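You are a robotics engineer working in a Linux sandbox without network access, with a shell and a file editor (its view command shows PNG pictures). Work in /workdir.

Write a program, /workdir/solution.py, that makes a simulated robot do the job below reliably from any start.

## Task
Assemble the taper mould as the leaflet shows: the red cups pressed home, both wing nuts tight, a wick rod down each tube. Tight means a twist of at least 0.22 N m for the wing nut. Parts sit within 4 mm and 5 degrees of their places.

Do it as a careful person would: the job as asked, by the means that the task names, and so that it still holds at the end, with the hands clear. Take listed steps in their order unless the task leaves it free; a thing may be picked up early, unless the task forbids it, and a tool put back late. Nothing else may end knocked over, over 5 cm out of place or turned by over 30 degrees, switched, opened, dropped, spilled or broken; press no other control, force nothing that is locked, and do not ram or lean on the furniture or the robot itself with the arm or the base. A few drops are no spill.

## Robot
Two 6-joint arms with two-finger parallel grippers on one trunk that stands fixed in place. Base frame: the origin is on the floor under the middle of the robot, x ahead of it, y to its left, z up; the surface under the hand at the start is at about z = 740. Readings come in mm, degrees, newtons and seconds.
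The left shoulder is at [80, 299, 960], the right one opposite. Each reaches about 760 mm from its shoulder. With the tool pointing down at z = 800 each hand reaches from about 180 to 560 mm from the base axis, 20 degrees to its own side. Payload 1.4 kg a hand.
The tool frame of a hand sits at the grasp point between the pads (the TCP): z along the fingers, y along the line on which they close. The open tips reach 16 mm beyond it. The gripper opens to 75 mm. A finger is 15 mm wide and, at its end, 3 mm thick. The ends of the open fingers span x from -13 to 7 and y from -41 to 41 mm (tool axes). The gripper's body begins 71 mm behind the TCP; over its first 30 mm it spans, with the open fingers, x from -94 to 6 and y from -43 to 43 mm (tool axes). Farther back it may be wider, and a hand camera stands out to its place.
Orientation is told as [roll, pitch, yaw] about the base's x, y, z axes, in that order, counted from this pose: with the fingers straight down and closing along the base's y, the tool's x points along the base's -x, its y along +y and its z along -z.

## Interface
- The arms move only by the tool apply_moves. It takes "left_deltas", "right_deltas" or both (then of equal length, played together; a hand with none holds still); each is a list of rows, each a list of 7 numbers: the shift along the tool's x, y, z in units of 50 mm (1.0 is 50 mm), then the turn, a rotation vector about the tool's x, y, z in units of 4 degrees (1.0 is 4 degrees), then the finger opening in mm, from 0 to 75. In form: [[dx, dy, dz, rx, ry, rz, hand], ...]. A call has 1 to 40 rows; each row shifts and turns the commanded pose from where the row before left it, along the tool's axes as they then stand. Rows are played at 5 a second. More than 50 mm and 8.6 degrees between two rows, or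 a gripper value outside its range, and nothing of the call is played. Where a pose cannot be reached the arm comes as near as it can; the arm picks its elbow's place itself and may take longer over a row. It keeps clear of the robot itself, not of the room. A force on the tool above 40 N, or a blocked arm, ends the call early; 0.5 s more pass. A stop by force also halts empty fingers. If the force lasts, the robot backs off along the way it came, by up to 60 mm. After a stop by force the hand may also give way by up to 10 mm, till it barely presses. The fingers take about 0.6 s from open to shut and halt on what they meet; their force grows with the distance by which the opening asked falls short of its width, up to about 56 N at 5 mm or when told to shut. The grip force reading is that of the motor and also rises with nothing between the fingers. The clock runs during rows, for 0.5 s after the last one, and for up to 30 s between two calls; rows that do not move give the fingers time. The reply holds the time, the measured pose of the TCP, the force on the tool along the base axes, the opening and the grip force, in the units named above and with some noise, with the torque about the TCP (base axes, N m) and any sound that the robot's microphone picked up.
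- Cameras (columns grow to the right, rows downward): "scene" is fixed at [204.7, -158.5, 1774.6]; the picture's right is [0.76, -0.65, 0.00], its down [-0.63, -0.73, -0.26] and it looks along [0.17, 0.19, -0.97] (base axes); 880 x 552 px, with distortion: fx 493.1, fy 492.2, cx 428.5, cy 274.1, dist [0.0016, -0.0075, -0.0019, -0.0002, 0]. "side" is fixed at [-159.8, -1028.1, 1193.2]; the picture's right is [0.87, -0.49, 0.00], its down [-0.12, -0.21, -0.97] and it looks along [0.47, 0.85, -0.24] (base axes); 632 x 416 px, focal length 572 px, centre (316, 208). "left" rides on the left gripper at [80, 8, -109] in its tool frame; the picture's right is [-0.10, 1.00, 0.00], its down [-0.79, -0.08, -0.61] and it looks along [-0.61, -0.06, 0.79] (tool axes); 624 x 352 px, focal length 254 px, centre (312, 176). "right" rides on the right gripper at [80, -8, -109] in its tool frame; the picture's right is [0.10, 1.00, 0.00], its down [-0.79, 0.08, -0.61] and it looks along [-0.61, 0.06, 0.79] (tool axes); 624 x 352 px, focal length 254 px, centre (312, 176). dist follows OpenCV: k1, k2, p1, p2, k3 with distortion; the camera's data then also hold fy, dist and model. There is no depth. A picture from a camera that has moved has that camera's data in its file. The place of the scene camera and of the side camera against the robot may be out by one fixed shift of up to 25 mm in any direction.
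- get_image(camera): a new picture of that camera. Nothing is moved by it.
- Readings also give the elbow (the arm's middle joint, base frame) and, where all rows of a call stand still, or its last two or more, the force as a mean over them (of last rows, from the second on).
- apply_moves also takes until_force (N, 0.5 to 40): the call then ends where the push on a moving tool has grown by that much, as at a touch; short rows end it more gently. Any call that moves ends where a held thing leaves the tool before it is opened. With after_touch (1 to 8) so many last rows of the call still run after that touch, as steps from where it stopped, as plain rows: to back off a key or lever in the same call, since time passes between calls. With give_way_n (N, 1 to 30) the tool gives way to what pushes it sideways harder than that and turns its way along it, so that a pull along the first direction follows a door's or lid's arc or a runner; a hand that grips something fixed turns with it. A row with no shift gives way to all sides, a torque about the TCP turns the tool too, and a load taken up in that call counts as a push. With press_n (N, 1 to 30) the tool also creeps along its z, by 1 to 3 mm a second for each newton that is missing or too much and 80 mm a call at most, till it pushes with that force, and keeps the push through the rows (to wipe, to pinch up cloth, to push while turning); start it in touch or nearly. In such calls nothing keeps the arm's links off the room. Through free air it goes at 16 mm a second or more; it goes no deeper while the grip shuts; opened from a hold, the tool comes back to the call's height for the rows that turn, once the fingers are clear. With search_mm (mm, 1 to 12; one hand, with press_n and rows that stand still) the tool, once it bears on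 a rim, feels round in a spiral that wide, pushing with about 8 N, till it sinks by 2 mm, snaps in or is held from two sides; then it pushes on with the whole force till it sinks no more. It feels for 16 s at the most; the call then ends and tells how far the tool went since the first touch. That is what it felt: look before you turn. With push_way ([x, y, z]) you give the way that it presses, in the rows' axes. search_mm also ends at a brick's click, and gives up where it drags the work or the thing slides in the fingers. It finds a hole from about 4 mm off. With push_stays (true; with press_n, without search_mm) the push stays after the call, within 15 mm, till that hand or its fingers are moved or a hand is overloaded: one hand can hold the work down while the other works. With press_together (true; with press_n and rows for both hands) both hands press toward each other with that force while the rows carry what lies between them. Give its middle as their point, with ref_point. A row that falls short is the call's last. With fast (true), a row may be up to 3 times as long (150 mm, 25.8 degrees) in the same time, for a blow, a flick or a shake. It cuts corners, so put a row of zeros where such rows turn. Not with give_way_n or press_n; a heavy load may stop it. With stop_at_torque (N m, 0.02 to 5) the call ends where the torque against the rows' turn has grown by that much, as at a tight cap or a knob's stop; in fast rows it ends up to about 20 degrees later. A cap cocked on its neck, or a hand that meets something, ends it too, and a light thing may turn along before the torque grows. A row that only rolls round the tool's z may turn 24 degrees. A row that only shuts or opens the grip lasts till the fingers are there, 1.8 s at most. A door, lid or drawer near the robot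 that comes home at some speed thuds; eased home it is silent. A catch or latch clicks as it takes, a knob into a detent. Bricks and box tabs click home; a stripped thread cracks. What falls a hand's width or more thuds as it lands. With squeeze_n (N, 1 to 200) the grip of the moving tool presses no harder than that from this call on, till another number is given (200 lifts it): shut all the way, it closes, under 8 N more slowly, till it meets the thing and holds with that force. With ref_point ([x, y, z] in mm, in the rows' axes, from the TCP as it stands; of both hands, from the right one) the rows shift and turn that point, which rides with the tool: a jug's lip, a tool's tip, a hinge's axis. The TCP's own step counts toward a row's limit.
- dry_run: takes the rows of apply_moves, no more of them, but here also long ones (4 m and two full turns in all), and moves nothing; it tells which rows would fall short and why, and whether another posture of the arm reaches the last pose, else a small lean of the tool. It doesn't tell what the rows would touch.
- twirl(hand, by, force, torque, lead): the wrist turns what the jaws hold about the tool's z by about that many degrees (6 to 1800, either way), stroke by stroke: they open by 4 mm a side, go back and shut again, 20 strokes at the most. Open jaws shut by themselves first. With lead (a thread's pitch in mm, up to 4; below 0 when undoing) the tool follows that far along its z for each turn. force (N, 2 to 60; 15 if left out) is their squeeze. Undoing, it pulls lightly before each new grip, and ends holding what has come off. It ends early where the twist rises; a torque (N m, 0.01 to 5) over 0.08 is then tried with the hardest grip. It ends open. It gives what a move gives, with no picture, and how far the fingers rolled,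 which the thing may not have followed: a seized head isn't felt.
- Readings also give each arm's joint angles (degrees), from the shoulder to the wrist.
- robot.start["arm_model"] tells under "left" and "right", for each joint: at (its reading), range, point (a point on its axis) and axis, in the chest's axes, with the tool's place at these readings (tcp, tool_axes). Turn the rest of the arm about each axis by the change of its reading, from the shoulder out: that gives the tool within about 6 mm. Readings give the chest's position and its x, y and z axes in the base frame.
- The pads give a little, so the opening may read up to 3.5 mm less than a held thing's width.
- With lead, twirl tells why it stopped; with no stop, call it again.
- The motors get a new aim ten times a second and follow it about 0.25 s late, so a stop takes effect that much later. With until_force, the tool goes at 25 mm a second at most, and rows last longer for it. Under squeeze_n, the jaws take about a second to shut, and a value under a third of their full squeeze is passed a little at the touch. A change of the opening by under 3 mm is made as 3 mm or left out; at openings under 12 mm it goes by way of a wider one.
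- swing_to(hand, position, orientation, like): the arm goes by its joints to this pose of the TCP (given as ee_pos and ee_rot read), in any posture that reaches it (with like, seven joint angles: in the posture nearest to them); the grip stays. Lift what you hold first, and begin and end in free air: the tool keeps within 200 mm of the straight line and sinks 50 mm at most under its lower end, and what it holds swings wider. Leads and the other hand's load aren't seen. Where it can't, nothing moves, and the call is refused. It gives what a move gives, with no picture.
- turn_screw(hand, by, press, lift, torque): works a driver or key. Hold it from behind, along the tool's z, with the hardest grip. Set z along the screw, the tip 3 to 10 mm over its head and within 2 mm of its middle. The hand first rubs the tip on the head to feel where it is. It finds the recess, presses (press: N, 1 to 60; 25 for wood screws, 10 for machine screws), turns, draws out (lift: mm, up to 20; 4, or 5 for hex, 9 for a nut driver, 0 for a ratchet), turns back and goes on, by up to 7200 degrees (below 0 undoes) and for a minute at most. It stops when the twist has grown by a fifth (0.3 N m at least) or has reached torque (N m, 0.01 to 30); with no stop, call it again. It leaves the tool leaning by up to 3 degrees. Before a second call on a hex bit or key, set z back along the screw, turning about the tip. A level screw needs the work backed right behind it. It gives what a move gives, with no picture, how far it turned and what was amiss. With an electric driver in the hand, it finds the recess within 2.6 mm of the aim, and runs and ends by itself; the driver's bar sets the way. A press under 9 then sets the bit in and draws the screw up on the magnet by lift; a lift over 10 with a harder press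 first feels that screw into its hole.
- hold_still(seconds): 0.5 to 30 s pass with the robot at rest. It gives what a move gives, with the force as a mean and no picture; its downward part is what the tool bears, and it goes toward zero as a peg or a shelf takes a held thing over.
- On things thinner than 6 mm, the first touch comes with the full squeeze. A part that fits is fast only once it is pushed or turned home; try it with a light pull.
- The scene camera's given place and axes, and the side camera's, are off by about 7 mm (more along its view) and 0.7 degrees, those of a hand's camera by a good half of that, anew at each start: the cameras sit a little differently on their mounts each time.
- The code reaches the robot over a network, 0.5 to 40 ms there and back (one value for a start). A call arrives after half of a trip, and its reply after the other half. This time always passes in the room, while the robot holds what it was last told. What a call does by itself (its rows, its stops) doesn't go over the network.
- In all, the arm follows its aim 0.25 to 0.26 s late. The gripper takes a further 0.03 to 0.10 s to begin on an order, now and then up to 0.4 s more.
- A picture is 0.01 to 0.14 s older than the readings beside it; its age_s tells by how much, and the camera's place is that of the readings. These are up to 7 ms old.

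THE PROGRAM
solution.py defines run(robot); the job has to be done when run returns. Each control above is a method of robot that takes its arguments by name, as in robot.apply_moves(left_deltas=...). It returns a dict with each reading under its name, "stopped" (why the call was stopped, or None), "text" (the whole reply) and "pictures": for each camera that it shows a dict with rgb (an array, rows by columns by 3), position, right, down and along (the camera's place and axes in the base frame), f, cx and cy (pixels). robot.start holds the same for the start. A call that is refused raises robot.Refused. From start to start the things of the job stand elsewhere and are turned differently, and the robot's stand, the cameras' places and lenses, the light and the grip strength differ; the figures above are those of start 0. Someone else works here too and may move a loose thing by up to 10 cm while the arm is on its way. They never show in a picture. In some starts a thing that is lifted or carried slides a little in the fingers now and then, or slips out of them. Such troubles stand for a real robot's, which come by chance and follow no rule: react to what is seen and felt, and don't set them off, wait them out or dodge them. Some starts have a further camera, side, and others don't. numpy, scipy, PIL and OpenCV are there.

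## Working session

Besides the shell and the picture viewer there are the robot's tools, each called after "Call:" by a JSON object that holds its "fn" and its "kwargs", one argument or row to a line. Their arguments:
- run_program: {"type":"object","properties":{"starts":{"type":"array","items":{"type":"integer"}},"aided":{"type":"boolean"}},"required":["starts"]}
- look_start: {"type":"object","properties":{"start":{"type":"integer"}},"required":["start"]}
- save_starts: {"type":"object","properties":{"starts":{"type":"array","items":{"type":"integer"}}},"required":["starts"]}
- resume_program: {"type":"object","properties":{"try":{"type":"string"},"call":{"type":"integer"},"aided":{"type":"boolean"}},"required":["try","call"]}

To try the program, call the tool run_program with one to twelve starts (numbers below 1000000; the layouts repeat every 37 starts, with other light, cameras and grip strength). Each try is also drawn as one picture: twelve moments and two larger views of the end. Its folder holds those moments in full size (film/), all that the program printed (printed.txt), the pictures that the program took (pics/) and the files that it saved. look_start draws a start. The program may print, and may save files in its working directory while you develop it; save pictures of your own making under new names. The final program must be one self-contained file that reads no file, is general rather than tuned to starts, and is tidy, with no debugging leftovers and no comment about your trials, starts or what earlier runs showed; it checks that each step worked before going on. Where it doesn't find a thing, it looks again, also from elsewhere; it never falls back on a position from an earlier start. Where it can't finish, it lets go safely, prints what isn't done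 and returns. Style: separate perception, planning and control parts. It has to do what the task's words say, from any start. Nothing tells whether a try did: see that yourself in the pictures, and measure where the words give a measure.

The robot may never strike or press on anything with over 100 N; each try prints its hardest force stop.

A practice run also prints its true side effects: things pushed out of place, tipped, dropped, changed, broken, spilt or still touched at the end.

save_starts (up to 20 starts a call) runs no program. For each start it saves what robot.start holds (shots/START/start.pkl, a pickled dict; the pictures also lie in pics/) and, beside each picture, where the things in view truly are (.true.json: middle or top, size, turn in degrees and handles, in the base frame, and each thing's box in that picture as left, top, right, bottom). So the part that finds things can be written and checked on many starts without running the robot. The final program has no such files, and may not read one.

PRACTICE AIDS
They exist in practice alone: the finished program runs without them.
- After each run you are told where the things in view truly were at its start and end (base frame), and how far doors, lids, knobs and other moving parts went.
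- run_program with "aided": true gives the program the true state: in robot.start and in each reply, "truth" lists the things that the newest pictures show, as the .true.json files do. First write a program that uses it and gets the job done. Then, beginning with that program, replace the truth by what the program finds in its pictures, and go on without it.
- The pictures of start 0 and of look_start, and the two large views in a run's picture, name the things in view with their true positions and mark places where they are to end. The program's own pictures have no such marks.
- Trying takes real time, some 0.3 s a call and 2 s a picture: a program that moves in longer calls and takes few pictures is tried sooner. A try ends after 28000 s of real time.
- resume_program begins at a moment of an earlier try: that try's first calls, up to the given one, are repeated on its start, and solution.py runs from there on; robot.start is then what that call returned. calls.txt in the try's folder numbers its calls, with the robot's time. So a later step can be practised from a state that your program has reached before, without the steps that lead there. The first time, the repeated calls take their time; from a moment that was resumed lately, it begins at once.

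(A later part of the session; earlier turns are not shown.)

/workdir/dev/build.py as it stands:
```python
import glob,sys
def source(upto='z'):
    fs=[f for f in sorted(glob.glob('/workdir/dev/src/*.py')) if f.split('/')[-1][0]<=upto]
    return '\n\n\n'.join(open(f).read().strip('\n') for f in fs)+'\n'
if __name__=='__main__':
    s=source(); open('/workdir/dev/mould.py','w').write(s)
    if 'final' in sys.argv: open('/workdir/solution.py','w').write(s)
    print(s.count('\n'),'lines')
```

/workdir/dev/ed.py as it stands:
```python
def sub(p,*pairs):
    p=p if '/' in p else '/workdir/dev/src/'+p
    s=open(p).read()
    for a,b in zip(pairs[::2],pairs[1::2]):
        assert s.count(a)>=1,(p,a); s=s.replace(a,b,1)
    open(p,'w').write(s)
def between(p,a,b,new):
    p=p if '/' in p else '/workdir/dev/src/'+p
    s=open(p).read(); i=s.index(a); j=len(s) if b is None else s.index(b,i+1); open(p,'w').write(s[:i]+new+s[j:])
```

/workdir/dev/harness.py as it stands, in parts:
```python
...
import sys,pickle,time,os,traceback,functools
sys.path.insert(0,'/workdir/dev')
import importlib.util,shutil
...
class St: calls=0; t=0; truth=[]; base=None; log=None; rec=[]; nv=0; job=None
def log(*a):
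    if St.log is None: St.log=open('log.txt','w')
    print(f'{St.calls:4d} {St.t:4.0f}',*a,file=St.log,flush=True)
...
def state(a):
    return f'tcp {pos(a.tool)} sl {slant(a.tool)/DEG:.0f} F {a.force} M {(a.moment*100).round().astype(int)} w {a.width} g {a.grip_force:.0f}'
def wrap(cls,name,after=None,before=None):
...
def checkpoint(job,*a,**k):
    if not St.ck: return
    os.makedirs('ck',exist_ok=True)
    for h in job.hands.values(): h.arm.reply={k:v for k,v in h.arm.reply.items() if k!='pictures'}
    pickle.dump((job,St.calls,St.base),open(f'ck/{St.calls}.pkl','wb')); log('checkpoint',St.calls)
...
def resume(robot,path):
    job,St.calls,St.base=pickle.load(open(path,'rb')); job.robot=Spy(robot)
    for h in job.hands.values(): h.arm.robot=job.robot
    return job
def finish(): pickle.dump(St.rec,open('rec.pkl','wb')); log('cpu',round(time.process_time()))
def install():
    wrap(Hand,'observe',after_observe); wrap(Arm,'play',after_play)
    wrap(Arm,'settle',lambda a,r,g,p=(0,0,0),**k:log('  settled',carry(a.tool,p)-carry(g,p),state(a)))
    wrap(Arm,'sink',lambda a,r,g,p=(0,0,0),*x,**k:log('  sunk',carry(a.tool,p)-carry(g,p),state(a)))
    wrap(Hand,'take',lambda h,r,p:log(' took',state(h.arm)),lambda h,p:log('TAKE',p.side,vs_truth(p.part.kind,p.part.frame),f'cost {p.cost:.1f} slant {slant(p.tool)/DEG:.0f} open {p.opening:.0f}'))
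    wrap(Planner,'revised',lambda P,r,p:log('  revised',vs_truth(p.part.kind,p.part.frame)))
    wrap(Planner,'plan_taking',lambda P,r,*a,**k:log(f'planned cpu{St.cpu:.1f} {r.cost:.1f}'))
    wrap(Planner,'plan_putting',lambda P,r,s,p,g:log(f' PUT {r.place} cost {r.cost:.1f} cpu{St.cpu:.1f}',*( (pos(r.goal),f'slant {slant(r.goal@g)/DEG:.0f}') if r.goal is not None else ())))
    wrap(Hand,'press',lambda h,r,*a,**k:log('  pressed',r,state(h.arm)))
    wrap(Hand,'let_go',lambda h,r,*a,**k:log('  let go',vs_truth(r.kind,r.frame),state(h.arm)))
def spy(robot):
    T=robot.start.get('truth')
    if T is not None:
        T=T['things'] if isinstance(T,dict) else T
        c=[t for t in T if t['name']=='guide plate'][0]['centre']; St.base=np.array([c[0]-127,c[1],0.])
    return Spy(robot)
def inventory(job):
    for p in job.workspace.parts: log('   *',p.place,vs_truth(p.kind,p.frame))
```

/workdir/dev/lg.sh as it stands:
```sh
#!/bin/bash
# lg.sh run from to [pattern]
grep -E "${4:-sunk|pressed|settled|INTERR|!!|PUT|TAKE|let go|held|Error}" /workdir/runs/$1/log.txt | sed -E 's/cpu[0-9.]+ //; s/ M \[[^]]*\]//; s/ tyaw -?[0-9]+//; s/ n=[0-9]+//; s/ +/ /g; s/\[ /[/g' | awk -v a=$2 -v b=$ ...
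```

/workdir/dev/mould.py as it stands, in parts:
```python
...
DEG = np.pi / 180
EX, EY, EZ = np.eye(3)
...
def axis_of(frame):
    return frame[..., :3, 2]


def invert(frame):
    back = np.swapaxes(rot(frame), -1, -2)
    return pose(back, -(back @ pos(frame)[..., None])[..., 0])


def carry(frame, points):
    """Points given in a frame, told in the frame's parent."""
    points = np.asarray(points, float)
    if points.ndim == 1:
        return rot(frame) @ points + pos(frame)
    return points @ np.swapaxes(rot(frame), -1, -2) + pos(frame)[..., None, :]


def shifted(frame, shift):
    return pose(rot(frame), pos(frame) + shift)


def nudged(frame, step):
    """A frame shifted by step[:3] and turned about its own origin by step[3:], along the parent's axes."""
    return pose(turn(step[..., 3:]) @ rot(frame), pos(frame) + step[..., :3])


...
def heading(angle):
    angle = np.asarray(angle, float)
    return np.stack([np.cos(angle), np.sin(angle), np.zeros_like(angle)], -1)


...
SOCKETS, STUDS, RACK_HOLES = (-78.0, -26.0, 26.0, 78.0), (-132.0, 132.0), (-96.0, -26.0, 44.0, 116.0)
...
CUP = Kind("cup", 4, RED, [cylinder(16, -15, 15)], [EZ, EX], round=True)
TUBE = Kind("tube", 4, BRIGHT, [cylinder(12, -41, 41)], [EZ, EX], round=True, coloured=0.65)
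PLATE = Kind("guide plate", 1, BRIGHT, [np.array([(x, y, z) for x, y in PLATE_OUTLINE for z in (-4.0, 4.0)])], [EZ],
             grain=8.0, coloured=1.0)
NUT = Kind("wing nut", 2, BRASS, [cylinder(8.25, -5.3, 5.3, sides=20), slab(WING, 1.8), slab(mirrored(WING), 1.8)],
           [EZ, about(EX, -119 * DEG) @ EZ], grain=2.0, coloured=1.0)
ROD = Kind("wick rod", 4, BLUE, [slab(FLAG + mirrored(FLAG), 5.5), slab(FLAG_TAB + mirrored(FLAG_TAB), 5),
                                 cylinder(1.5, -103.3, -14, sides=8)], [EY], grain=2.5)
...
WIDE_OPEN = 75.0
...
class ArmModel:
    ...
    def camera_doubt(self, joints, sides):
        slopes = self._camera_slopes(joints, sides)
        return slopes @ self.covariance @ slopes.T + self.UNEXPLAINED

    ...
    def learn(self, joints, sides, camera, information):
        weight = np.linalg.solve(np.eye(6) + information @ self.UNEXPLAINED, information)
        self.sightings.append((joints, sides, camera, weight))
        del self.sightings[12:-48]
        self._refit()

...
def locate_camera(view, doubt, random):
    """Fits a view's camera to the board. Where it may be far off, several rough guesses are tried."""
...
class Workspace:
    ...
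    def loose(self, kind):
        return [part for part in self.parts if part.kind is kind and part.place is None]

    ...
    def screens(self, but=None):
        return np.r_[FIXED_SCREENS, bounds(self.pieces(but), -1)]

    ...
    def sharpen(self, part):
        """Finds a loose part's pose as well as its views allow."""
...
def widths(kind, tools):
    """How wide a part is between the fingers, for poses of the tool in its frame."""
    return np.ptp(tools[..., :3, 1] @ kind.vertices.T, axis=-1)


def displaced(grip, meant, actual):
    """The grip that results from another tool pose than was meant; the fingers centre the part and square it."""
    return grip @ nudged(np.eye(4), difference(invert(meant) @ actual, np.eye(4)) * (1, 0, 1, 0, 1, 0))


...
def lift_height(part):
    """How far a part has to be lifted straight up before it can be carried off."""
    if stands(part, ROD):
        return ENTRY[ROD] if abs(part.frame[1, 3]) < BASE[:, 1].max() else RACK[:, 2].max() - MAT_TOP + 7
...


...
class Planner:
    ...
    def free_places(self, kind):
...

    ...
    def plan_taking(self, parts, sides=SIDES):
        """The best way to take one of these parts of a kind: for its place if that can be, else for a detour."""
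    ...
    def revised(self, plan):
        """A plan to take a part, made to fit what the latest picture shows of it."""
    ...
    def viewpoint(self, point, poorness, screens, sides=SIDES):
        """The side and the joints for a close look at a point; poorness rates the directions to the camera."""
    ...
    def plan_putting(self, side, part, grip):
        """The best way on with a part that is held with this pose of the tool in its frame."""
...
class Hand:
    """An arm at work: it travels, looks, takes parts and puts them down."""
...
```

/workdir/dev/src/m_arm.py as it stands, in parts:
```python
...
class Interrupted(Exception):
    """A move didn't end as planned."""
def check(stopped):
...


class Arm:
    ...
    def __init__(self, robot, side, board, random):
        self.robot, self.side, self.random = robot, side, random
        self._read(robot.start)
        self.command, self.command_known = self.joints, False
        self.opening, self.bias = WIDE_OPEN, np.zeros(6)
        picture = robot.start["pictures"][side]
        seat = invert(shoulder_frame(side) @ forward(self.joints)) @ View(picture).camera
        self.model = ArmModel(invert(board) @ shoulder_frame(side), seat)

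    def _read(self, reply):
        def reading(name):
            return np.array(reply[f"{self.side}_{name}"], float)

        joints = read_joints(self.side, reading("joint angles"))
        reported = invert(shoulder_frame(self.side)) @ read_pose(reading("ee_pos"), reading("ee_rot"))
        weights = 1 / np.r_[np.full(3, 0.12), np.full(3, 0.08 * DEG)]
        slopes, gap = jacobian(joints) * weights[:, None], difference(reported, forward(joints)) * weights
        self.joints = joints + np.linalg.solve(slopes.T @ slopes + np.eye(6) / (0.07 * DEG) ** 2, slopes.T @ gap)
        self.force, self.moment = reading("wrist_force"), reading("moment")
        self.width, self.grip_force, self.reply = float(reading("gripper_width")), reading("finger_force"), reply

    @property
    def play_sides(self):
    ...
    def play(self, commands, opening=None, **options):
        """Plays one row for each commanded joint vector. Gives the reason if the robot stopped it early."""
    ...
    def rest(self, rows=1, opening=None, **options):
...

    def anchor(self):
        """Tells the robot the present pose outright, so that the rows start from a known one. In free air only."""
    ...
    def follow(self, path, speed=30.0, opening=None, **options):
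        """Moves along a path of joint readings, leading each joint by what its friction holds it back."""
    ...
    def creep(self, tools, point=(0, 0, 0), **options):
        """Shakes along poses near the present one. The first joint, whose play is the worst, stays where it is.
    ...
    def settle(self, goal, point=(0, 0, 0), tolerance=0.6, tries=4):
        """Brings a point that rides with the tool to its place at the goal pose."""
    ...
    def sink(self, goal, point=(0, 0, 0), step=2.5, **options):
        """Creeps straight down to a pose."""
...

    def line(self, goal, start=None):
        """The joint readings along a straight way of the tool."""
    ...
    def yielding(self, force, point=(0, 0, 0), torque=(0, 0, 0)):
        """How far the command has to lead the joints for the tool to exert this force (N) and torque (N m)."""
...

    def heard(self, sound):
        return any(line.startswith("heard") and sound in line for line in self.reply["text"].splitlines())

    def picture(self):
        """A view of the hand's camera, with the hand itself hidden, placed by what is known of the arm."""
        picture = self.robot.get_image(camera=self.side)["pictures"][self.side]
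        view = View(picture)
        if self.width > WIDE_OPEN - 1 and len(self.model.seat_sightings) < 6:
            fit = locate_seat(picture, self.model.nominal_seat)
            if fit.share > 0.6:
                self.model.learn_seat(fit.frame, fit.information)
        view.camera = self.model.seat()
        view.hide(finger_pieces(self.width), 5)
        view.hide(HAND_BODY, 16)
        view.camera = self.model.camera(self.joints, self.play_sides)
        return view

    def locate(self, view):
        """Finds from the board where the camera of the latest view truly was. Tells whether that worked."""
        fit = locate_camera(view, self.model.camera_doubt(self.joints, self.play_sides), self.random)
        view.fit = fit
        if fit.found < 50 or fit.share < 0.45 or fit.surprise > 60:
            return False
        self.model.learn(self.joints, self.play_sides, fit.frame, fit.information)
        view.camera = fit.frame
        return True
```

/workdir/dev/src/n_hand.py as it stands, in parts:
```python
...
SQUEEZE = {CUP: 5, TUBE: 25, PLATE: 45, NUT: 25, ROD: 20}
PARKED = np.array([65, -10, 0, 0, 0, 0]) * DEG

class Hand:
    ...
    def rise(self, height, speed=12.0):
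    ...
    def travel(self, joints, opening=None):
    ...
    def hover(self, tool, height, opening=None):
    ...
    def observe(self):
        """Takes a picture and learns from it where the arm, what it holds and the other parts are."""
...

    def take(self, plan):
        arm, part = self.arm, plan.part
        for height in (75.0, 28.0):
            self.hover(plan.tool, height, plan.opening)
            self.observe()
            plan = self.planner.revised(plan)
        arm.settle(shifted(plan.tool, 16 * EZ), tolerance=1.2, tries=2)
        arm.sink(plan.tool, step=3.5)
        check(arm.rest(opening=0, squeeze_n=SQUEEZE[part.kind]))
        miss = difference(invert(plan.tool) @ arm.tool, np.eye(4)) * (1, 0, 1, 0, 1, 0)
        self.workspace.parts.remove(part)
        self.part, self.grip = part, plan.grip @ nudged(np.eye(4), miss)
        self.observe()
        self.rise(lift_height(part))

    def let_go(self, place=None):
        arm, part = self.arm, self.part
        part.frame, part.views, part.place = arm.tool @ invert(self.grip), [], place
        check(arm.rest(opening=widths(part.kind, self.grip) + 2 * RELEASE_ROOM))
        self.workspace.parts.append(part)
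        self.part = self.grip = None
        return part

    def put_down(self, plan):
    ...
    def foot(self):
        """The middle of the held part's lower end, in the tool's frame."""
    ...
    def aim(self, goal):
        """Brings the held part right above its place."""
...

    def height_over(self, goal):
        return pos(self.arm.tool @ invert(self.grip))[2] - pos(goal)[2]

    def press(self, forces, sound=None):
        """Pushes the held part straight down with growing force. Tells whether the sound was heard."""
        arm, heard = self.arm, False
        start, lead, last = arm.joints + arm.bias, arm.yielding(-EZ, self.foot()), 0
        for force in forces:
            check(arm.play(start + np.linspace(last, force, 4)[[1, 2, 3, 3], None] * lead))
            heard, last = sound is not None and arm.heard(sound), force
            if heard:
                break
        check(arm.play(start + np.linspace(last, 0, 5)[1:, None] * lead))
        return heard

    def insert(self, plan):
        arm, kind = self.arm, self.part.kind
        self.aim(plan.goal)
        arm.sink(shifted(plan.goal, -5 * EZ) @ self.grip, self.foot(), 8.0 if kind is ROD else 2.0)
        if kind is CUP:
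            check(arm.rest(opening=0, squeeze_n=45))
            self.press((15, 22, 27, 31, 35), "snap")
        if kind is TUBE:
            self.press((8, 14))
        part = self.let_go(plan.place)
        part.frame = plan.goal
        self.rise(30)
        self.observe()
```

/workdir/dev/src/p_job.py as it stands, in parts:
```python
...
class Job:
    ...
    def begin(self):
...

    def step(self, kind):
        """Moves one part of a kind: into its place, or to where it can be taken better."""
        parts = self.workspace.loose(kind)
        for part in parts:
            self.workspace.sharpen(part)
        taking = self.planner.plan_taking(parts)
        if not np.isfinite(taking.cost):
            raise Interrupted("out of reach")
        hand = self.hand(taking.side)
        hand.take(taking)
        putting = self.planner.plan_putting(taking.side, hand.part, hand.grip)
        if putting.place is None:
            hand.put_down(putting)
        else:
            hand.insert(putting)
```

```bash
cd /workdir/dev && cat > e2.py <<'E'
from ed import *
sub('m_arm.py','''        self.robot, self.side, self.random = robot, side, random
''','''        self.robot, self.side, self.random, self.sounds = robot, side, random, ""
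''','''reading("finger_force"), reply
''','''reading("finger_force"), reply
        self.sounds += " ".join(line for line in reply["text"].splitlines() if line.startswith("heard"))
''')
between('m_arm.py','    def heard','    def picture','')
between('m_arm.py','    def locate',None,'''    def locate(self, view):
        """Finds from the board where the camera of the latest view truly was. Tells whether that is known well."""
        doubt = self.model.camera_doubt(self.joints, self.play_sides)
        fit = locate_camera(view, doubt, self.random)
        view.fit = fit
        if fit.found < 50 or fit.share < 0.45 or fit.surprise > 60:
            return np.trace(doubt[:3, :3]) < 1.5 ** 2
        self.model.learn(self.joints, self.play_sides, fit.frame, fit.information)
        view.camera = fit.frame
        return True
''')
between('n_hand.py','    def take','    def let_go','''    def holds(self):
        return self.part is not None and self.arm.width > 0.45 * widths(self.part.kind, self.grip) - 1

    def recover(self):
        """Gets back into free air after a move that went wrong."""
        if not self.holds():
            self.part = self.grip = None
        self.arm.follow(self.arm.line(shifted(self.arm.tool, 35 * EZ)), 12)
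        if not self.arm.command_known:
            self.arm.anchor()

    def take(self, plan):
        arm, part = self.arm, plan.part
        for height in (75.0, 28.0):
            self.hover(plan.tool, height, plan.opening)
            self.observe()
            plan = self.planner.revised(plan)
        arm.settle(shifted(plan.tool, 16 * EZ), tolerance=1.2, tries=2)
        arm.sink(plan.tool, step=3.5)
        check(arm.rest(opening=0, squeeze_n=SQUEEZE[part.kind]))
        part.views, part.sharp = [], False
        if not -(10 if part.kind is CUP else 5) < arm.width - widths(part.kind, plan.grip) < 4:
            arm.rest(opening=plan.opening)
            raise Interrupted(f"the fingers missed the {part.kind.name}")
        self.workspace.parts.remove(part)
        self.part, self.grip = part, displaced(plan.grip, plan.tool, arm.tool)
        self.observe()
        self.rise(lift_height(part))

''')
between('n_hand.py','    def height_over',None,'''    def height_over(self, goal):
        """How much of the way down to a pose the held part still has to go, at its highest corner."""
        ends = self.part.kind.vertices * (1, 1, 0) * (self.part.kind is PLATE)
        return (carry(self.arm.tool @ invert(self.grip), ends) - carry(goal, ends))[:, 2].max()

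    def stir(self, goal, radius):
        """Rubs the held part round on the rim that it bears on, so that it drops in."""
        angles = np.linspace(0, 3 * np.pi, 32)
        radii = radius * np.interp(angles, np.array([0, 0.4, 2.4, 3]) * np.pi, [0, 1, 1, 0])
        steps = np.zeros((len(angles), 6))
        steps[:, :3] = radii[:, None] * heading(angles) + (self.height_over(goal) - 4.5) * EZ
        steps[:, 5] = (self.part.kind is PLATE) * radii * np.sin(2.5 * angles) / STUDS[1]
        self.arm.creep(nudged(goal, steps) @ self.grip, self.foot())

    def lower_in(self, goal):
        """Lowers the held part into its place, and feels for the way wherever it sticks."""
        kind = self.part.kind
        for depth, limit in STAGES[kind]:
            for radius in STIRS:
                if radius:
                    self.stir(goal, radius)
                self.arm.sink(shifted(goal, depth * EZ) @ self.grip, self.foot(), 8.0 if kind is ROD else 2.0)
                if self.height_over(goal) < limit:
                    break
            else:
                raise Interrupted(f"the {kind.name} doesn't go in")

    def press_home(self):
        """Pushes the held cup straight down with growing force till it snaps in."""
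        arm = self.arm
        check(arm.rest(opening=0, squeeze_n=45))
        start, lead, last = arm.joints + arm.bias, arm.yielding(-EZ, self.foot()), 0
        for force in PUSHES:
            if "snap" in arm.sounds or arm.play(start + np.linspace(last, force, 4)[[1, 2, 3, 3], None] * lead):
                break
            last = force
        check(arm.play(np.linspace(arm.command, start, 5)[1:]))
        if "snap" not in arm.sounds:
            raise Interrupted("the cup doesn't snap in")

    def insert(self, plan):
        self.aim(plan.goal)
        self.arm.sounds = ""
        self.lower_in(plan.goal)
        if self.part.kind is CUP:
            self.press_home()
        part = self.let_go(plan.place)
        part.frame = plan.goal
        self.rise(30)
        self.observe()
''')
sub('n_hand.py','''PARKED =''','''# A part is lowered in stages: the height over its place that is aimed at, and the one that shows that it is past a rim.
STAGES = {CUP: ((0, 5),), TUBE: ((5, 9), (-3, 3)), PLATE: ((15, 20), (-3, 3.5)), ROD: ((88, 93), (-3, 3))}
STIRS = (0, 2.0, 3.0, 4.5, 6.0)
PUSHES = (15, 22, 27, 31, 35, 39, 44, 50)
PARKED =''')
between('p_job.py','    def step',None,'''    def inspect(self, point, poorness, but=None):
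        side, joints = self.planner.viewpoint(point, poorness, self.workspace.screens(but))
        if side is None:
            return None
        hand = self.hand(side)
        hand.travel(joints, WIDE_OPEN)
        return hand.observe()

    def fetch(self, kind):
        """Takes the part of a kind that is easiest to go on with."""
        parts = self.workspace.loose(kind)
        for part in parts:
            self.workspace.sharpen(part)
        taking = self.planner.plan_taking(parts)
        if not np.isfinite(taking.cost):
            raise Interrupted("out of reach")
        part = taking.part
        if kind is CUP and part.assurance < 0.5 and part.tilt > 20 * DEG:
            self.inspect(part.middle, lambda ways: 12 * (1 - abs(ways @ axis_of(part.frame))), part)
            return None
        hand = self.hand(taking.side)
        hand.take(taking)
        return hand

    def step(self, kind):
        """Moves one part of a kind: into its place, or to where it can be taken better."""
        hand = next((hand for hand in self.hands.values() if hand.part), None) or self.fetch(kind)
        if hand:
            putting = self.planner.plan_putting(hand.arm.side, hand.part, hand.grip)
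            if putting.place is None:
                hand.put_down(putting)
            else:
                hand.insert(putting)

    def recover(self):
        for hand in self.hands.values():
            if not hand.parked:
                hand.recover()
''')
sub('/workdir/dev/harness.py',"    wrap(Hand,'press',lambda h,r,*a,**k:log('  pressed',r,state(h.arm)))","""    wrap(Hand,'press_home',lambda h,r,*a,**k:log('  pressed',state(h.arm)))
    wrap(Hand,'stir',lambda h,r,g,rad:log('  stirred',rad,f'{h.height_over(g):.1f}',state(h.arm)))
    wrap(Job,'inspect',lambda j,r,p,*a,**k:log(' inspected',p,r is not None))""")
E
python3 e2.py && python3 build.py && cat > /workdir/solution.py <<'E'
import sys
sys.path.insert(0,'/workdir/dev')
from harness import *
install()
def run(robot):
    job=Job(spy(robot))
    try:
        job.begin(); inventory(job); checkpoint(job)
        for kind in (CUP,TUBE,PLATE):
            for n in range(3*kind.count+2):
                if not job.planner.free_places(kind): break
                try: job.step(kind)
                except Interrupted as e: log('INTERRUPTED',e); job.recover()
                checkpoint(job)
            else: break
    except Exception as e:
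        log(traceback.format_exc()); print(repr(e))
    finish()
E
```

```text
2120 lines
```

Call:
{"fn": "run_program", "kwargs": {
  "starts": [10,21,25],
  "aided": true
}}

```text
start 10: the program ran to its end; ended at 558 s after 284 calls; force stops 0; side effects: none; picture: runs/015_start10/film.png
truly, at the start (base frame, mm): mould tube middle [316.0, 139.0, 794.0], turned -107.0 degrees; wick rod middle [364.0, -289.0, 810.0], turned -90.0 degrees; mould tube middle [420.0, 390.0, 794.0], turned 165.0 degrees; wick rod middle [434.0, -290.0, 810.0], turned -90.0 degrees; mould tube middle [327.0, 198.0, 794.0], turned -40.0 degrees; wick rod middle [504.0, -290.0, 810.0], turned -90.0 degrees; mould tube middle [467.0, 391.0, 794.0], turned -138.0 degrees; wick rod middle [576.0, -290.0, 810.0], turned -90.0 degrees; guide plate middle [587.0, 30.0, 771.0], turned -90.0 degrees; tip cup middle [326.0, 260.0, 768.0], turned -70.0 degrees; tip cup middle [371.0, -63.0, 768.0], turned -24.0 degrees; tip cup middle [616.0, 292.0, 768.0], turned -66.0 degrees; tip cup middle [363.0, 81.0, 768.0], turned -9.0 degrees; wing nut middle [435.0, -241.0, 760.0], turned 135.0 degrees; wing nut middle [504.0, -230.0, 760.0], turned 17.0 degrees; mould base middle [460.0, 30.0, 812.0], turned -90.0 degrees
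truly, at the end (base frame, mm): mould tube middle [460.0, 4.0, 826.0], turned -109.0 degrees; wick rod middle [364.0, -289.0, 810.0], turned -90.0 degrees; mould tube middle [460.0, -48.0, 826.0], turned 105.0 degrees; wick rod middle [434.0, -290.0, 810.0], turned -90.0 degrees; mould tube middle [460.0, 56.0, 826.0], turned -55.0 degrees; wick rod middle [504.0, -290.0, 810.0], turned -90.0 degrees; mould tube middle [460.0, 108.0, 826.0], turned -168.0 degrees; wick rod middle [576.0, -290.0, 810.0], turned -90.0 degrees; guide plate middle [460.0, 29.0, 849.0], turned -90.0 degrees; tip cup middle [460.0, 108.0, 782.0], turned -153.0 degrees; tip cup middle [460.0, -48.0, 782.0], turned 19.0 degrees; tip cup middle [460.0, 4.0, 782.0], turned -109.0 degrees; tip cup middle [460.0, 56.0, 782.0], turned 1.0 degrees; wing nut middle [435.0, -241.0, 760.0], turned 135.0 degrees; wing nut middle [504.0, -230.0, 760.0], turned 17.0 degrees; mould base middle [460.0, 30.0, 812.0], turned -90.0 degrees

start 21: the program ran to its end; ended at 300 s after 163 calls; force stops 0; side effects: none; picture: runs/015_start21/film.png
truly, at the start (base frame, mm): mould tube middle [307.0, 32.0, 794.0], turned -78.0 degrees; wick rod middle [314.0, -290.0, 810.0], turned -90.0 degrees; mould tube middle [302.0, 103.0, 794.0], turned 42.0 degrees; wick rod middle [384.0, -291.0, 810.0], turned -90.0 degrees; mould tube middle [350.0, 403.0, 794.0], turned 107.0 degrees; wick rod middle [454.0, -290.0, 810.0], turned -90.0 degrees; mould tube middle [471.0, 233.0, 794.0], turned 96.0 degrees; wick rod middle [526.0, -290.0, 810.0], turned -90.0 degrees; guide plate middle [537.0, 30.0, 771.0], turned -90.0 degrees; tip cup middle [310.0, 187.0, 768.0], turned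 26.0 degrees; tip cup middle [472.0, 374.0, 768.0], turned 51.0 degrees; tip cup middle [568.0, 440.0, 756.0], turned 0.0 degrees; tip cup middle [571.0, 347.0, 768.0], turned 150.0 degrees; wing nut middle [306.0, -217.0, 760.0], turned 176.0 degrees; wing nut middle [364.0, -210.0, 760.0], turned 123.0 degrees; mould base middle [410.0, 30.0, 812.0], turned -90.0 degrees
truly, at the end (base frame, mm): mould tube middle [307.0, 32.0, 794.0], turned -78.0 degrees; wick rod middle [314.0, -289.0, 810.0], turned -90.0 degrees; mould tube middle [302.0, 103.0, 794.0], turned 42.0 degrees; wick rod middle [384.0, -291.0, 810.0], turned -90.0 degrees; mould tube middle [350.0, 403.0, 794.0], turned 107.0 degrees; wick rod middle [454.0, -290.0, 810.0], turned -90.0 degrees; mould tube middle [471.0, 233.0, 794.0], turned 96.0 degrees; wick rod middle [526.0, -290.0, 810.0], turned -90.0 degrees; guide plate middle [537.0, 30.0, 771.0], turned -90.0 degrees; tip cup middle [410.0, 56.0, 782.0], turned -7.0 degrees; tip cup middle [410.0, 108.0, 782.0], turned -3.0 degrees; tip cup middle [334.0, -46.0, 769.0], turned -97.0 degrees; tip cup middle [410.0, 4.0, 782.0], turned 101.0 degrees; wing nut middle [306.0, -217.0, 760.0], turned 176.0 degrees; wing nut middle [364.0, -210.0, 760.0], turned 123.0 degrees; mould base middle [410.0, 30.0, 812.0], turned -90.0 degrees
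IndexError('list index out of range')

start 25: the program ran to its end; ended at 508 s after 268 calls; force stops 0; side effects: none; picture: runs/015_start25/film.png
truly, at the start (base frame, mm): mould tube middle [299.0, 108.0, 794.0], turned -61.0 degrees; wick rod middle [314.0, -390.0, 810.0], turned -90.0 degrees; mould tube middle [446.0, 152.0, 794.0], turned 117.0 degrees; wick rod middle [384.0, -391.0, 810.0], turned -90.0 degrees; mould tube middle [219.0, 115.0, 752.0], turned 90.0 degrees; wick rod middle [454.0, -390.0, 810.0], turned -90.0 degrees; mould tube middle [546.0, 273.0, 794.0], turned 169.0 degrees; wick rod middle [526.0, -390.0, 810.0], turned -90.0 degrees; guide plate middle [537.0, -70.0, 771.0], turned -90.0 degrees; tip cup middle [316.0, 17.0, 768.0], turned -139.0 degrees; tip cup middle [319.0, -129.0, 768.0], turned 148.0 degrees; tip cup middle [228.0, -4.0, 756.0], turned -88.0 degrees; tip cup middle [383.0, 151.0, 768.0], turned 145.0 degrees; wing nut middle [358.0, -327.0, 760.0], turned -179.0 degrees; wing nut middle [428.0, -319.0, 760.0], turned -70.0 degrees; mould base middle [410.0, -70.0, 812.0], turned -90.0 degrees
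truly, at the end (base frame, mm): mould tube middle [410.0, -96.0, 826.0], turned -91.0 degrees; wick rod middle [314.0, -389.0, 810.0], turned -90.0 degrees; mould tube middle [290.0, 4.0, 765.0], turned 0.0 degrees; wick rod middle [384.0, -391.0, 810.0], turned -90.0 degrees; mould tube middle [219.0, 115.0, 752.0], turned 90.0 degrees; wick rod middle [454.0, -390.0, 810.0], turned -90.0 degrees; mould tube middle [410.0, 8.0, 826.0], turned 124.0 degrees; wick rod middle [526.0, -390.0, 810.0], turned -90.0 degrees; guide plate middle [537.0, -70.0, 771.0], turned -90.0 degrees; tip cup middle [410.0, 8.0, 782.0], turned -157.0 degrees; tip cup middle [410.0, -96.0, 782.0], turned 146.0 degrees; tip cup middle [410.0, -148.0, 782.0], turned -160.0 degrees; tip cup middle [410.0, -44.0, 782.0], turned 155.0 degrees; wing nut middle [358.0, -327.0, 760.0], turned -179.0 degrees; wing nut middle [428.0, -319.0, 760.0], turned -70.0 degrees; mould base middle [410.0, -70.0, 812.0], turned -90.0 degrees
IndexError('list index out of range')
```

```bash
cd /workdir && W=150 dev/lg.sh 015_start10 100 300 "sunk|stirred|pressed|INTERR|!!|PUT|let go|Error" | tail -45; echo; W=170 dev/lg.sh 015_start21 112 200 "." | tail -32
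```

```text
 139 250 !! heard: snap
 140 252 pressed tcp [-3.4 -22.5 800.5] sl 22 F [-1.1 1. 1.8] w 30.9 g 42
 141 252 let go cup [0. -25.9 782.2] tilt 0 err [0. 0.1 0.2] ttilt 0 tcp [-3.3 -22.4 800.3] sl 22 F [1.1 -0.3 -0.2] w 41.9 g 0
 150 267 sunk [0.5 0.5 0.1] tcp [4.9 361.6 821.5] sl 0 F [0.6 0.3 -0.1] w 38.9 g 0
 153 270 PUT 3 cost 0.0 [0. 78. 826.] slant 0
 160 285 sunk [0.4 -0.4 0.5] tcp [-2.2 79. 859.5] sl 0 F [-1.3 1.3 -0.7] w 22.8 g 22
 161 288 sunk [1.2 -0.5 2.7] tcp [-1.7 78.9 853.6] sl 0 F [1.4 -0.3 1.5] w 22.8 g 21
 162 289 let go tube [0.9 77.5 825.7] tilt 0 err [0.9 -0.5 -0.3] ttilt 0 tcp [-1.9 78.9 853.9] sl 0 F [-0.2 -0.1 0.3] w 33.8 g 0
 171 303 sunk [0.2 0.3 -0.1] tcp [-135.9 169.1 821.4] sl 8 F [0.6 -0.5 0.4] w 39.8 g 0
 174 307 PUT 2 cost 0.0 [0. 26. 826.] slant 8
 181 322 sunk [-0.3 -0.6 2.2] tcp [-3.1 27.2 860.8] sl 8 F [-1.4 0.3 0.5] w 23.1 g 21
 182 325 sunk [0.2 -0.3 2.8] tcp [-2.8 27.4 853.4] sl 8 F [-0.5 -0.6 0.6] w 23.1 g 22
 183 326 let go tube [0.1 25.7 825.8] tilt 0 err [0.1 -0.3 -0.2] ttilt 0 tcp [-2.9 27.2 853.4] sl 8 F [0.6 0.5 -0.8] w 34.2 g 0
 192 340 sunk [0.4 -0.7 1.6] tcp [-146.6 110. 822.4] sl 15 F [0.5 0.5 -0.4] w 40.2 g 0
 195 344 PUT 1 cost 0.2 [0. -26. 826.] slant 15
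 203 361 sunk [3.1 -1.8 6.4] tcp [-0.6 -26. 866. ] sl 16 F [0.6 1.1 1.9] w 22.8 g 22
 204 369 stirred 2.0 11.1 tcp [-1.9 -26.8 865.7] sl 16 F [1. 0.2 0.6] w 22.8 g 22
 205 372 sunk [0.1 0. 3.6] tcp [-3. -24.7 863.2] sl 15 F [0.8 0.2 -0.2] w 22.8 g 22
 206 375 sunk [0.2 -0.9 2.3] tcp [-3. -25.6 854. ] sl 15 F [-1.3 0.2 -0.8] w 22.8 g 22
 207 376 let go tube [-0.1 -27. 825.3] tilt 0 err [-0.1 -1. -0.7] ttilt 0 tcp [-2.7 -25.3 854.1] sl 15 F [0. 0.5 -0.5] w 33.8 g 0
 216 390 sunk [1.4 0.9 1.9] tcp [-41.8 360.2 821.7] sl 23 F [1.4 -0.8 0.1] w 39.8 g 0
 219 394 PUT 0 cost 0.4 [0. -78. 826.] slant 23
 232 421 sunk [2.1 -2.6 6.3] tcp [-0.3 -78.2 865.7] sl 24 F [-1.4 1.1 -0.4] w 23.1 g 22
 233 430 stirred 2.0 10.5 tcp [-1.4 -75.7 864.9] sl 23 F [0.9 -1.1 -0.5] w 23.1 g 21
 234 432 sunk [0.8 -1. 3.9] tcp [-1.3 -77. 863.2] sl 23 F [0.7 -1.2 0.4] w 23.1 g 21
 235 435 sunk [1.5 1.5 5.4] tcp [-0.7 -74.8 856.7] sl 23 F [-1.1 1.5 -0.6] w 23.1 g 21
 236 436 let go tube [1.2 -76.5 828.4] tilt 0 err [1.2 1.5 2.4] ttilt 0 tcp [-0.8 -75.5 857.4] sl 23 F [-1.3 1.1 -0.4] w 34.2 g 0
 245 451 sunk [-1.9 1.5 -4.6] tcp [125.5 39. 771.1] sl 45 F [-1.2 0.4 -0.2] w 60.2 g 0
 248 454 PUT 0 cost 1.9 [0. 0. 849.] slant 44
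 261 480 sunk [3.4 -1.5 10.9] tcp [3.2 37.1 876.8] sl 45 F [0.1 0.4 0.7] w 43.7 g 42
 262 488 stirred 2.0 25.4 tcp [-1.2 37.4 876. ] sl 44 F [-1.2 -0.9 -1.5] w 43.7 g 42
 263 491 sunk [0.1 -1.6 9.6] tcp [0.3 36.9 875.5] sl 45 F [0.2 0.5 1.1] w 43.7 g 42
 264 499 stirred 3.0 25.0 tcp [-1.6 37. 874.9] sl 44 F [-0.8 -0.1 -0.8] w 43.7 g 42
 265 502 sunk [-0.9 -0.9 7.4] tcp [-0.8 37.6 873.8] sl 44 F [-0.2 0.1 -0.2] w 43.7 g 42
 266 510 stirred 4.5 25.6 tcp [0.6 39.5 875.7] sl 44 F [-1.8 0.5 -0.4] w 43.7 g 42
 267 513 sunk [0.5 -1.3 9.2] tcp [0.5 37.2 875.3] sl 45 F [0.8 0.1 -1.1] w 43.7 g 42
 268 522 stirred 6.0 25.0 tcp [0.8 39.5 875.3] sl 44 F [-0.6 0.6 -1.2] w 43.7 g 42
 269 525 sunk [0.2 -0.8 6.8] tcp [0.3 37.7 872.9] sl 45 F [-0.4 0.7 -0.1] w 43.7 g 42
 269 525 INTERRUPTED the guide plate doesn't go in
 270 526 PUT 0 cost 1.9 [0. 0. 849.] slant 44
 278 541 sunk [0.2 -0.6 6.2] tcp [0.3 37.9 872.1] sl 45 F [-1.3 1.8 -0.2] w 43.7 g 42
 279 549 stirred 2.0 16.7 tcp [-0.5 38. 867.7] sl 44 F [-1.3 -0.4 -1.4] w 43.7 g 42
 280 551 sunk [0.2 0.7 -0.4] tcp [0.2 39.2 865.9] sl 44 F [-1.4 0.4 -1.4] w 43.7 g 42
 281 555 sunk [-0.4 -1.1 3.2] tcp [-0.2 37.4 851.5] sl 44 F [-1.9 0.7 0.5] w 43.7 g 42
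 282 556 let go plate [-0.4 -1.1 849.2] tilt 0 err [-0.4 -0.1 0.2] ttilt 0 tcp [1.6 37.1 852.2] sl 45 F [-0.1 0.3 0.2] w 53.7 g 0

 133 237 planned 13.8
 133 237 TAKE left cup [158.2 409.9 755.1] tilt 90 err [0.2 -0.1 -0.9] ttilt 90 cost 13.8 slant 21 open 48
 135 243 look37 l 26/26 s0 m[0. 0. -0.]
 135 243 revised cup [158. 409.5 755.6] tilt 90 err [0. -0.5 -0.4] ttilt 90
 137 244 look38 l 21/21 s0 m[0. 0. -0.]
 137 244 revised cup [158.1 409.5 755.5] tilt 90 err [0.1 -0.5 -0.5] ttilt 90
 139 249 settled [1.3 0.9 2.4] tcp [156.7 417. 783.5] sl 21 F [-0.9 -0.4 0.9] w 47.5 g 0
 140 252 sunk [0.3 2. 0.6] tcp [155.6 418.1 765.7] sl 21 F [-1.9 -1.2 0.1] w 47.5 g 0
 142 254 look39 l 16/19 s5 m[0. 0. -0.] hf 35/92 s2 d[0.6 -0.3 1.5 0. -0.3 -0. ] held cup [158.2 409.5 755.6] tilt 90 err [0.2 0.5 -0.4] ttilt 89
 143 256 took tcp [153.7 416.9 791.8] sl 20 F [-1.4 -1.2 -1.6] w 25.9 g 5
 143 256 PUT None cost 11.8 [-120. -120. 773.1] slant 52
 145 264 look40 l 124/165 s4 m[0.5 -0.1 0.2] hf 38/90 s2 d[0.4 0.3 1.7 0.1 -0. -0.3] held cup [-118.8 -116.3 799.1] tilt 24 err [0.2 -0.3 1.1] ttilt 23
 146 266 settled [-2.2 1.3 -0.7] tcp [-124.1 -111.6 792.9] sl 52 F [0. -0.6 0.2] w 25.9 g 5
 147 269 sunk [0. -1.2 1.4] tcp [-121.9 -114.1 784.9] sl 53 F [-0.2 0.1 -0.2] w 25.9 g 5
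 148 270 let go cup [-120. -121.3 774.5] tilt 23 err [2. -7.3 6.5] ttilt 0 tcp [-122.2 -114.3 784.9] sl 53 F [-0.6 0.2 0.6] w 42.1 g 0
 149 271 checkpoint 149
 149 271 planned 0.7
 150 278 TAKE right cup [-120. -121.3 768. ] tilt 0 err [2. -7.3 0. ] ttilt 0 cost 0.7 slant 0 open 48
 152 282 look41 r 146/153 s3 m[0. -0.2 0.1]
 152 282 revised cup [-121.2 -113.5 767.9] tilt 0 err [0.8 0.5 -0.1] ttilt 0
 154 284 look42 r 113/120 s2 m[0.2 -0.1 -0.1]
 154 284 revised cup [-121.2 -113.3 767.6] tilt 0 err [0.8 0.7 -0.4] ttilt 0
 156 288 settled [-0.8 -0.9 0.8] tcp [-122.8 -114.9 803.4] sl 0 F [0.1 -0.8 1.2] w 47.9 g 0
 157 291 sunk [0.8 0.4 -0.8] tcp [-121.2 -113.7 785.8] sl 0 F [-0.9 0. 0.9] w 47.9 g 0
 159 293 look43 r 95/105 s2 m[-0. 0.1 -0.1] hf 44/100 s7 d[-0.7 -1. 1.5 0.3 -2.8 -0. ] held cup [-121.3 -113.1 767.6] tilt 0 err [0.7 0.9 -0.4] ttilt 0
 160 295 took tcp [-121.9 -114.3 813.5] sl 0 F [0.7 -0.2 -1.1] w 27.0 g 4
 160 295 PUT 0 cost 0.1 [0. -78. 782.] slant 0
 161 298 !! stopped in row 9 (right hand): the held thing left the tool; the commanded pose is now the measured one
 161 298 INTERRUPTED stopped in row 9 (right hand): the held thing left the tool; the commanded pose is now the measured one
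 163 300 checkpoint 163
 163 300 Traceback (most recent call last):
 163 300 cpu 20
```

```bash
cd /workdir && W=170 dev/lg.sh 015_start25 120 300 "sunk|stirred|pressed|INTERR|!!|PUT|TAKE|let go|Error|inspected|took" | tail -50
```

```text
 134 236 took tcp [-185.5 65.7 795.8] sl 38 F [0.5 0.1 -0.5] w 26.0 g 5
 134 236 PUT None cost 21.6 [-90. 105. 769.] slant 37
 138 248 sunk [-0.6 -2.5 1. ] tcp [-89.7 104.1 781.8] sl 37 F [-0.2 0.1 -0.4] w 26.0 g 5
 139 249 let go cup [-90.6 102.4 770. ] tilt 90 err [-0.6 -0.6 1. ] ttilt 90 tcp [-89.8 104.6 782.2] sl 37 F [-0.4 0.6 0. ] w 42.1 g 0
 140 250 TAKE left cup [-90.6 102.4 769. ] tilt 90 err [-0.6 -0.6 -0. ] ttilt 90 cost 14.1 slant 22 open 48
 142 254 INTERRUPTED the part lies otherwise than it seemed
 143 256 TAKE left cup [-89.4 103.9 768. ] tilt 180 err [0.6 0.9 -1. ] ttilt 90 cost 21.8 slant 45 open 48
 145 260 INTERRUPTED the part lies otherwise than it seemed
 146 261 TAKE left cup [-89.6 102.6 768.3] tilt 90 err [0.4 -0.4 -0.7] ttilt 90 cost 14.2 slant 15 open 48
 153 274 sunk [1.1 -2.3 0.7] tcp [-84.1 107.7 778.4] sl 15 F [0. 0.5 0.2] w 48.1 g 0
 156 278 took tcp [-83.4 106.8 806.5] sl 15 F [-0.8 -0.3 -1.3] w 26.9 g 4
 156 278 PUT None cost 13.5 [-90. 105. 774.] slant 45
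 160 287 sunk [0.6 -1.7 1.1] tcp [-92.2 98.5 785.7] sl 45 F [0.2 -0.9 0.6] w 26.9 g 4
 161 288 let go cup [-89.3 103.3 775.1] tilt 30 err [5.7 9.3 7.1] ttilt 0 tcp [-92.3 98.9 785.9] sl 45 F [-0.4 1. -0.5] w 42.1 g 0
 163 296 TAKE right cup [-89.3 103.3 768. ] tilt 0 err [5.7 9.3 0. ] ttilt 0 cost 0.8 slant 0 open 48
 170 312 sunk [-0.4 1.6 1.4] tcp [-95.2 95.3 784.3] sl 0 F [-0.9 -0.6 -0.2] w 47.8 g 0
 173 315 took tcp [-95.8 95.5 809.4] sl 0 F [-0.9 0. 0.2] w 26.0 g 5
 173 315 PUT 0 cost 0.3 [0. -78. 782.] slant 0
 181 331 sunk [0.5 -0.4 2. ] tcp [0.7 -78. 799.8] sl 1 F [0.8 0.2 -0.9] w 31.3 g 8
 185 335 !! heard: snap
 186 337 pressed tcp [0.7 -77.5 797.1] sl 0 F [-1.3 1.2 0.4] w 30.8 g 45
 187 338 let go cup [0.5 -78. 781.3] tilt 0 err [0.5 -0. -0.7] ttilt 0 tcp [1.1 -78. 797.3] sl 1 F [-0.2 -0.6 0.3] w 41.9 g 0
 189 339 TAKE right tube [-110.9 177.9 793.8] tilt 0 err [0.1 -0.1 -0.2] ttilt 0 cost 0.2 slant 8 open 40
 195 349 sunk [1.2 0.2 0.8] tcp [-111.3 175.1 822.1] sl 8 F [-0.1 -1.1 -0.4] w 38.9 g 0
 198 353 took tcp [-111.7 174.4 846.5] sl 7 F [-0.6 -0.8 -0.6] w 23.2 g 23
 198 353 PUT 1 cost 0.0 [0. -26. 826.] slant 8
 211 377 sunk [2.1 3.2 6.2] tcp [-0.5 -25.1 866.8] sl 9 F [-1.1 0.4 1.8] w 23.2 g 23
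 212 385 stirred 2.0 11.1 tcp [-0.2 -26.1 866.7] sl 9 F [-1.1 0.2 0.4] w 23.2 g 23
 213 388 sunk [0.1 0.5 2.5] tcp [-1.9 -27.1 863.1] sl 8 F [-0.9 0.2 -0.1] w 23.2 g 23
 214 391 sunk [-0.5 0.6 2.7] tcp [-2.4 -26.8 855.4] sl 8 F [-1.6 -1.1 -0.3] w 23.2 g 23
 215 392 let go tube [-0.4 -25.5 825.7] tilt 0 err [-0.4 0.5 -0.3] ttilt 0 tcp [-2.1 -26.4 855.6] sl 8 F [-0.1 -0.1 -0.3] w 34.3 g 0
 218 399 TAKE left tube [135.5 342.3 793.8] tilt 0 err [-0.5 -0.7 -0.2] ttilt 0 cost 0.4 slant 15 open 40
 225 411 sunk [-0.2 0.7 -1.5] tcp [132.2 343.6 819.3] sl 15 F [-1.4 0.4 -0.4] w 39.1 g 0
 228 415 took tcp [132.1 342. 842.6] sl 14 F [-1.7 -0.4 0. ] w 23.0 g 23
 228 415 PUT 3 cost 0.2 [0. 78. 826.] slant 15
 240 438 sunk [2.6 -1.2 7.2] tcp [-0.8 79.7 863.9] sl 16 F [0.7 -0.5 4.7] w 23.0 g 23
 241 446 stirred 2.0 12.5 tcp [-1.7 76.9 864.2] sl 16 F [1.3 -0.6 2.7] w 23.0 g 23
 242 449 sunk [1.8 -1.1 7.3] tcp [-1.4 79.9 864. ] sl 16 F [1.1 -0.6 1. ] w 23.0 g 22
 243 457 stirred 3.0 12.3 tcp [-2. 77.6 864.1] sl 16 F [0.6 -0.2 -0.1] w 23.0 g 22
 244 460 sunk [0. 0.4 3.6] tcp [-2.9 80.8 860.4] sl 15 F [-0.8 0.3 -0.1] w 23.0 g 22
 245 463 sunk [-0.4 -0.7 3.8] tcp [-3.3 79.7 852.6] sl 15 F [0.8 -0.8 -0.5] w 23.0 g 22
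 246 464 let go tube [-0.6 77.2 826.8] tilt 0 err [-0.6 -0.8 0.8] ttilt 0 tcp [-2.6 80.3 852.2] sl 15 F [-2.1 0.9 0.5] w 33.8 g 0
 248 465 TAKE left tube [75.7 183.1 764.8] tilt 90 err [4.7 1.1 -0.2] ttilt 90 cost 14.0 slant 8 open 40
 255 478 sunk [2.9 0.9 2.9] tcp [89.1 166.5 776.6] sl 8 F [1.7 -1.5 -0.2] w 39.8 g 0
 258 482 took tcp [87.7 165.7 801.6] sl 7 F [-1. -0.6 -2.4] w 22.8 g 24
 258 482 PUT None cost 12.8 [-120. 75. 765.] slant 8
 262 492 sunk [0.3 -0.5 1. ] tcp [-119.7 50.7 777. ] sl 8 F [-0.1 -0.5 -1.5] w 22.8 g 23
 263 493 let go tube [-119.6 74.5 765.9] tilt 90 err [0.4 0.5 0.9] ttilt 90 tcp [-119.9 50.6 777. ] sl 8 F [-0.2 -0.2 -0.1] w 33.8 g 0
 265 500 TAKE right tube [-119.6 74.5 765. ] tilt 90 err [0.4 0.5 -0. ] ttilt 90 cost 4.7 slant 45 open 40
 267 506 INTERRUPTED the part isn't where it was
```

```bash
cd /workdir
cat > solution.py <<'E'
import sys
sys.path.insert(0,'/workdir/dev')
from harness import *
install()
def run(robot):
    job=resume(robot,'/workdir/runs/015_start10/ck/284.pkl')
    class Done(Exception): pass
    def insert(h,plan): St.plan=plan; raise Done
    Hand.insert=insert
    try:
        for n in range(7):
            try: job.step(NUT)
            except Interrupted as e: log('INTERRUPTED',e); job.recover()
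    except Done: checkpoint(job)
    except Exception as e:
        log(traceback.format_exc()); print(repr(e))
    finish()
E
ls runs/015_start10/ck
```

```text
121.pkl
143.pkl
164.pkl
185.pkl
209.pkl
238.pkl
270.pkl
284.pkl
34.pkl
67.pkl
94.pkl
```

Call:
{"fn": "resume_program", "kwargs": {
  "try": "015_start10",
  "call": 284,
  "aided": true
}}

```text
start 10: the program ran to its end; ended at 706 s after 63 calls; force stops 0; side effects: none; picture: runs/016_start10/film.png
truly, at the start (base frame, mm): mould tube middle [316.0, 139.0, 794.0], turned -107.0 degrees; wick rod middle [364.0, -289.0, 810.0], turned -90.0 degrees; mould tube middle [420.0, 390.0, 794.0], turned 165.0 degrees; wick rod middle [434.0, -290.0, 810.0], turned -90.0 degrees; mould tube middle [327.0, 198.0, 794.0], turned -40.0 degrees; wick rod middle [504.0, -290.0, 810.0], turned -90.0 degrees; mould tube middle [467.0, 391.0, 794.0], turned -138.0 degrees; wick rod middle [576.0, -290.0, 810.0], turned -90.0 degrees; guide plate middle [587.0, 30.0, 771.0], turned -90.0 degrees; tip cup middle [326.0, 260.0, 768.0], turned -70.0 degrees; tip cup middle [371.0, -63.0, 768.0], turned -24.0 degrees; tip cup middle [616.0, 292.0, 768.0], turned -66.0 degrees; tip cup middle [363.0, 81.0, 768.0], turned -9.0 degrees; wing nut middle [435.0, -241.0, 760.0], turned 135.0 degrees; wing nut middle [504.0, -230.0, 760.0], turned 17.0 degrees; mould base middle [460.0, 30.0, 812.0], turned -90.0 degrees
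truly, at the end (base frame, mm): mould tube middle [460.0, 4.0, 826.0], turned -109.0 degrees; wick rod middle [365.0, -289.0, 810.0], turned -90.0 degrees; mould tube middle [460.0, -48.0, 826.0], turned 105.0 degrees; wick rod middle [434.0, -290.0, 810.0], turned -90.0 degrees; mould tube middle [460.0, 56.0, 826.0], turned -55.0 degrees; wick rod middle [506.0, -290.0, 810.0], turned -90.0 degrees; mould tube middle [460.0, 108.0, 826.0], turned -168.0 degrees; wick rod middle [574.0, -290.0, 810.0], turned -90.0 degrees; guide plate middle [460.0, 29.0, 849.0], turned -90.0 degrees; tip cup middle [460.0, 108.0, 782.0], turned -153.0 degrees; tip cup middle [460.0, -48.0, 782.0], turned 19.0 degrees; tip cup middle [460.0, 4.0, 782.0], turned -109.0 degrees; tip cup middle [460.0, 56.0, 782.0], turned 1.0 degrees; wing nut middle [370.0, -147.0, 760.0], turned -165.0 degrees; wing nut middle [358.0, 41.0, 760.0], turned 49.0 degrees; green work board middle [470.0, 30.0, 769.0], turned -90.0 degrees
```

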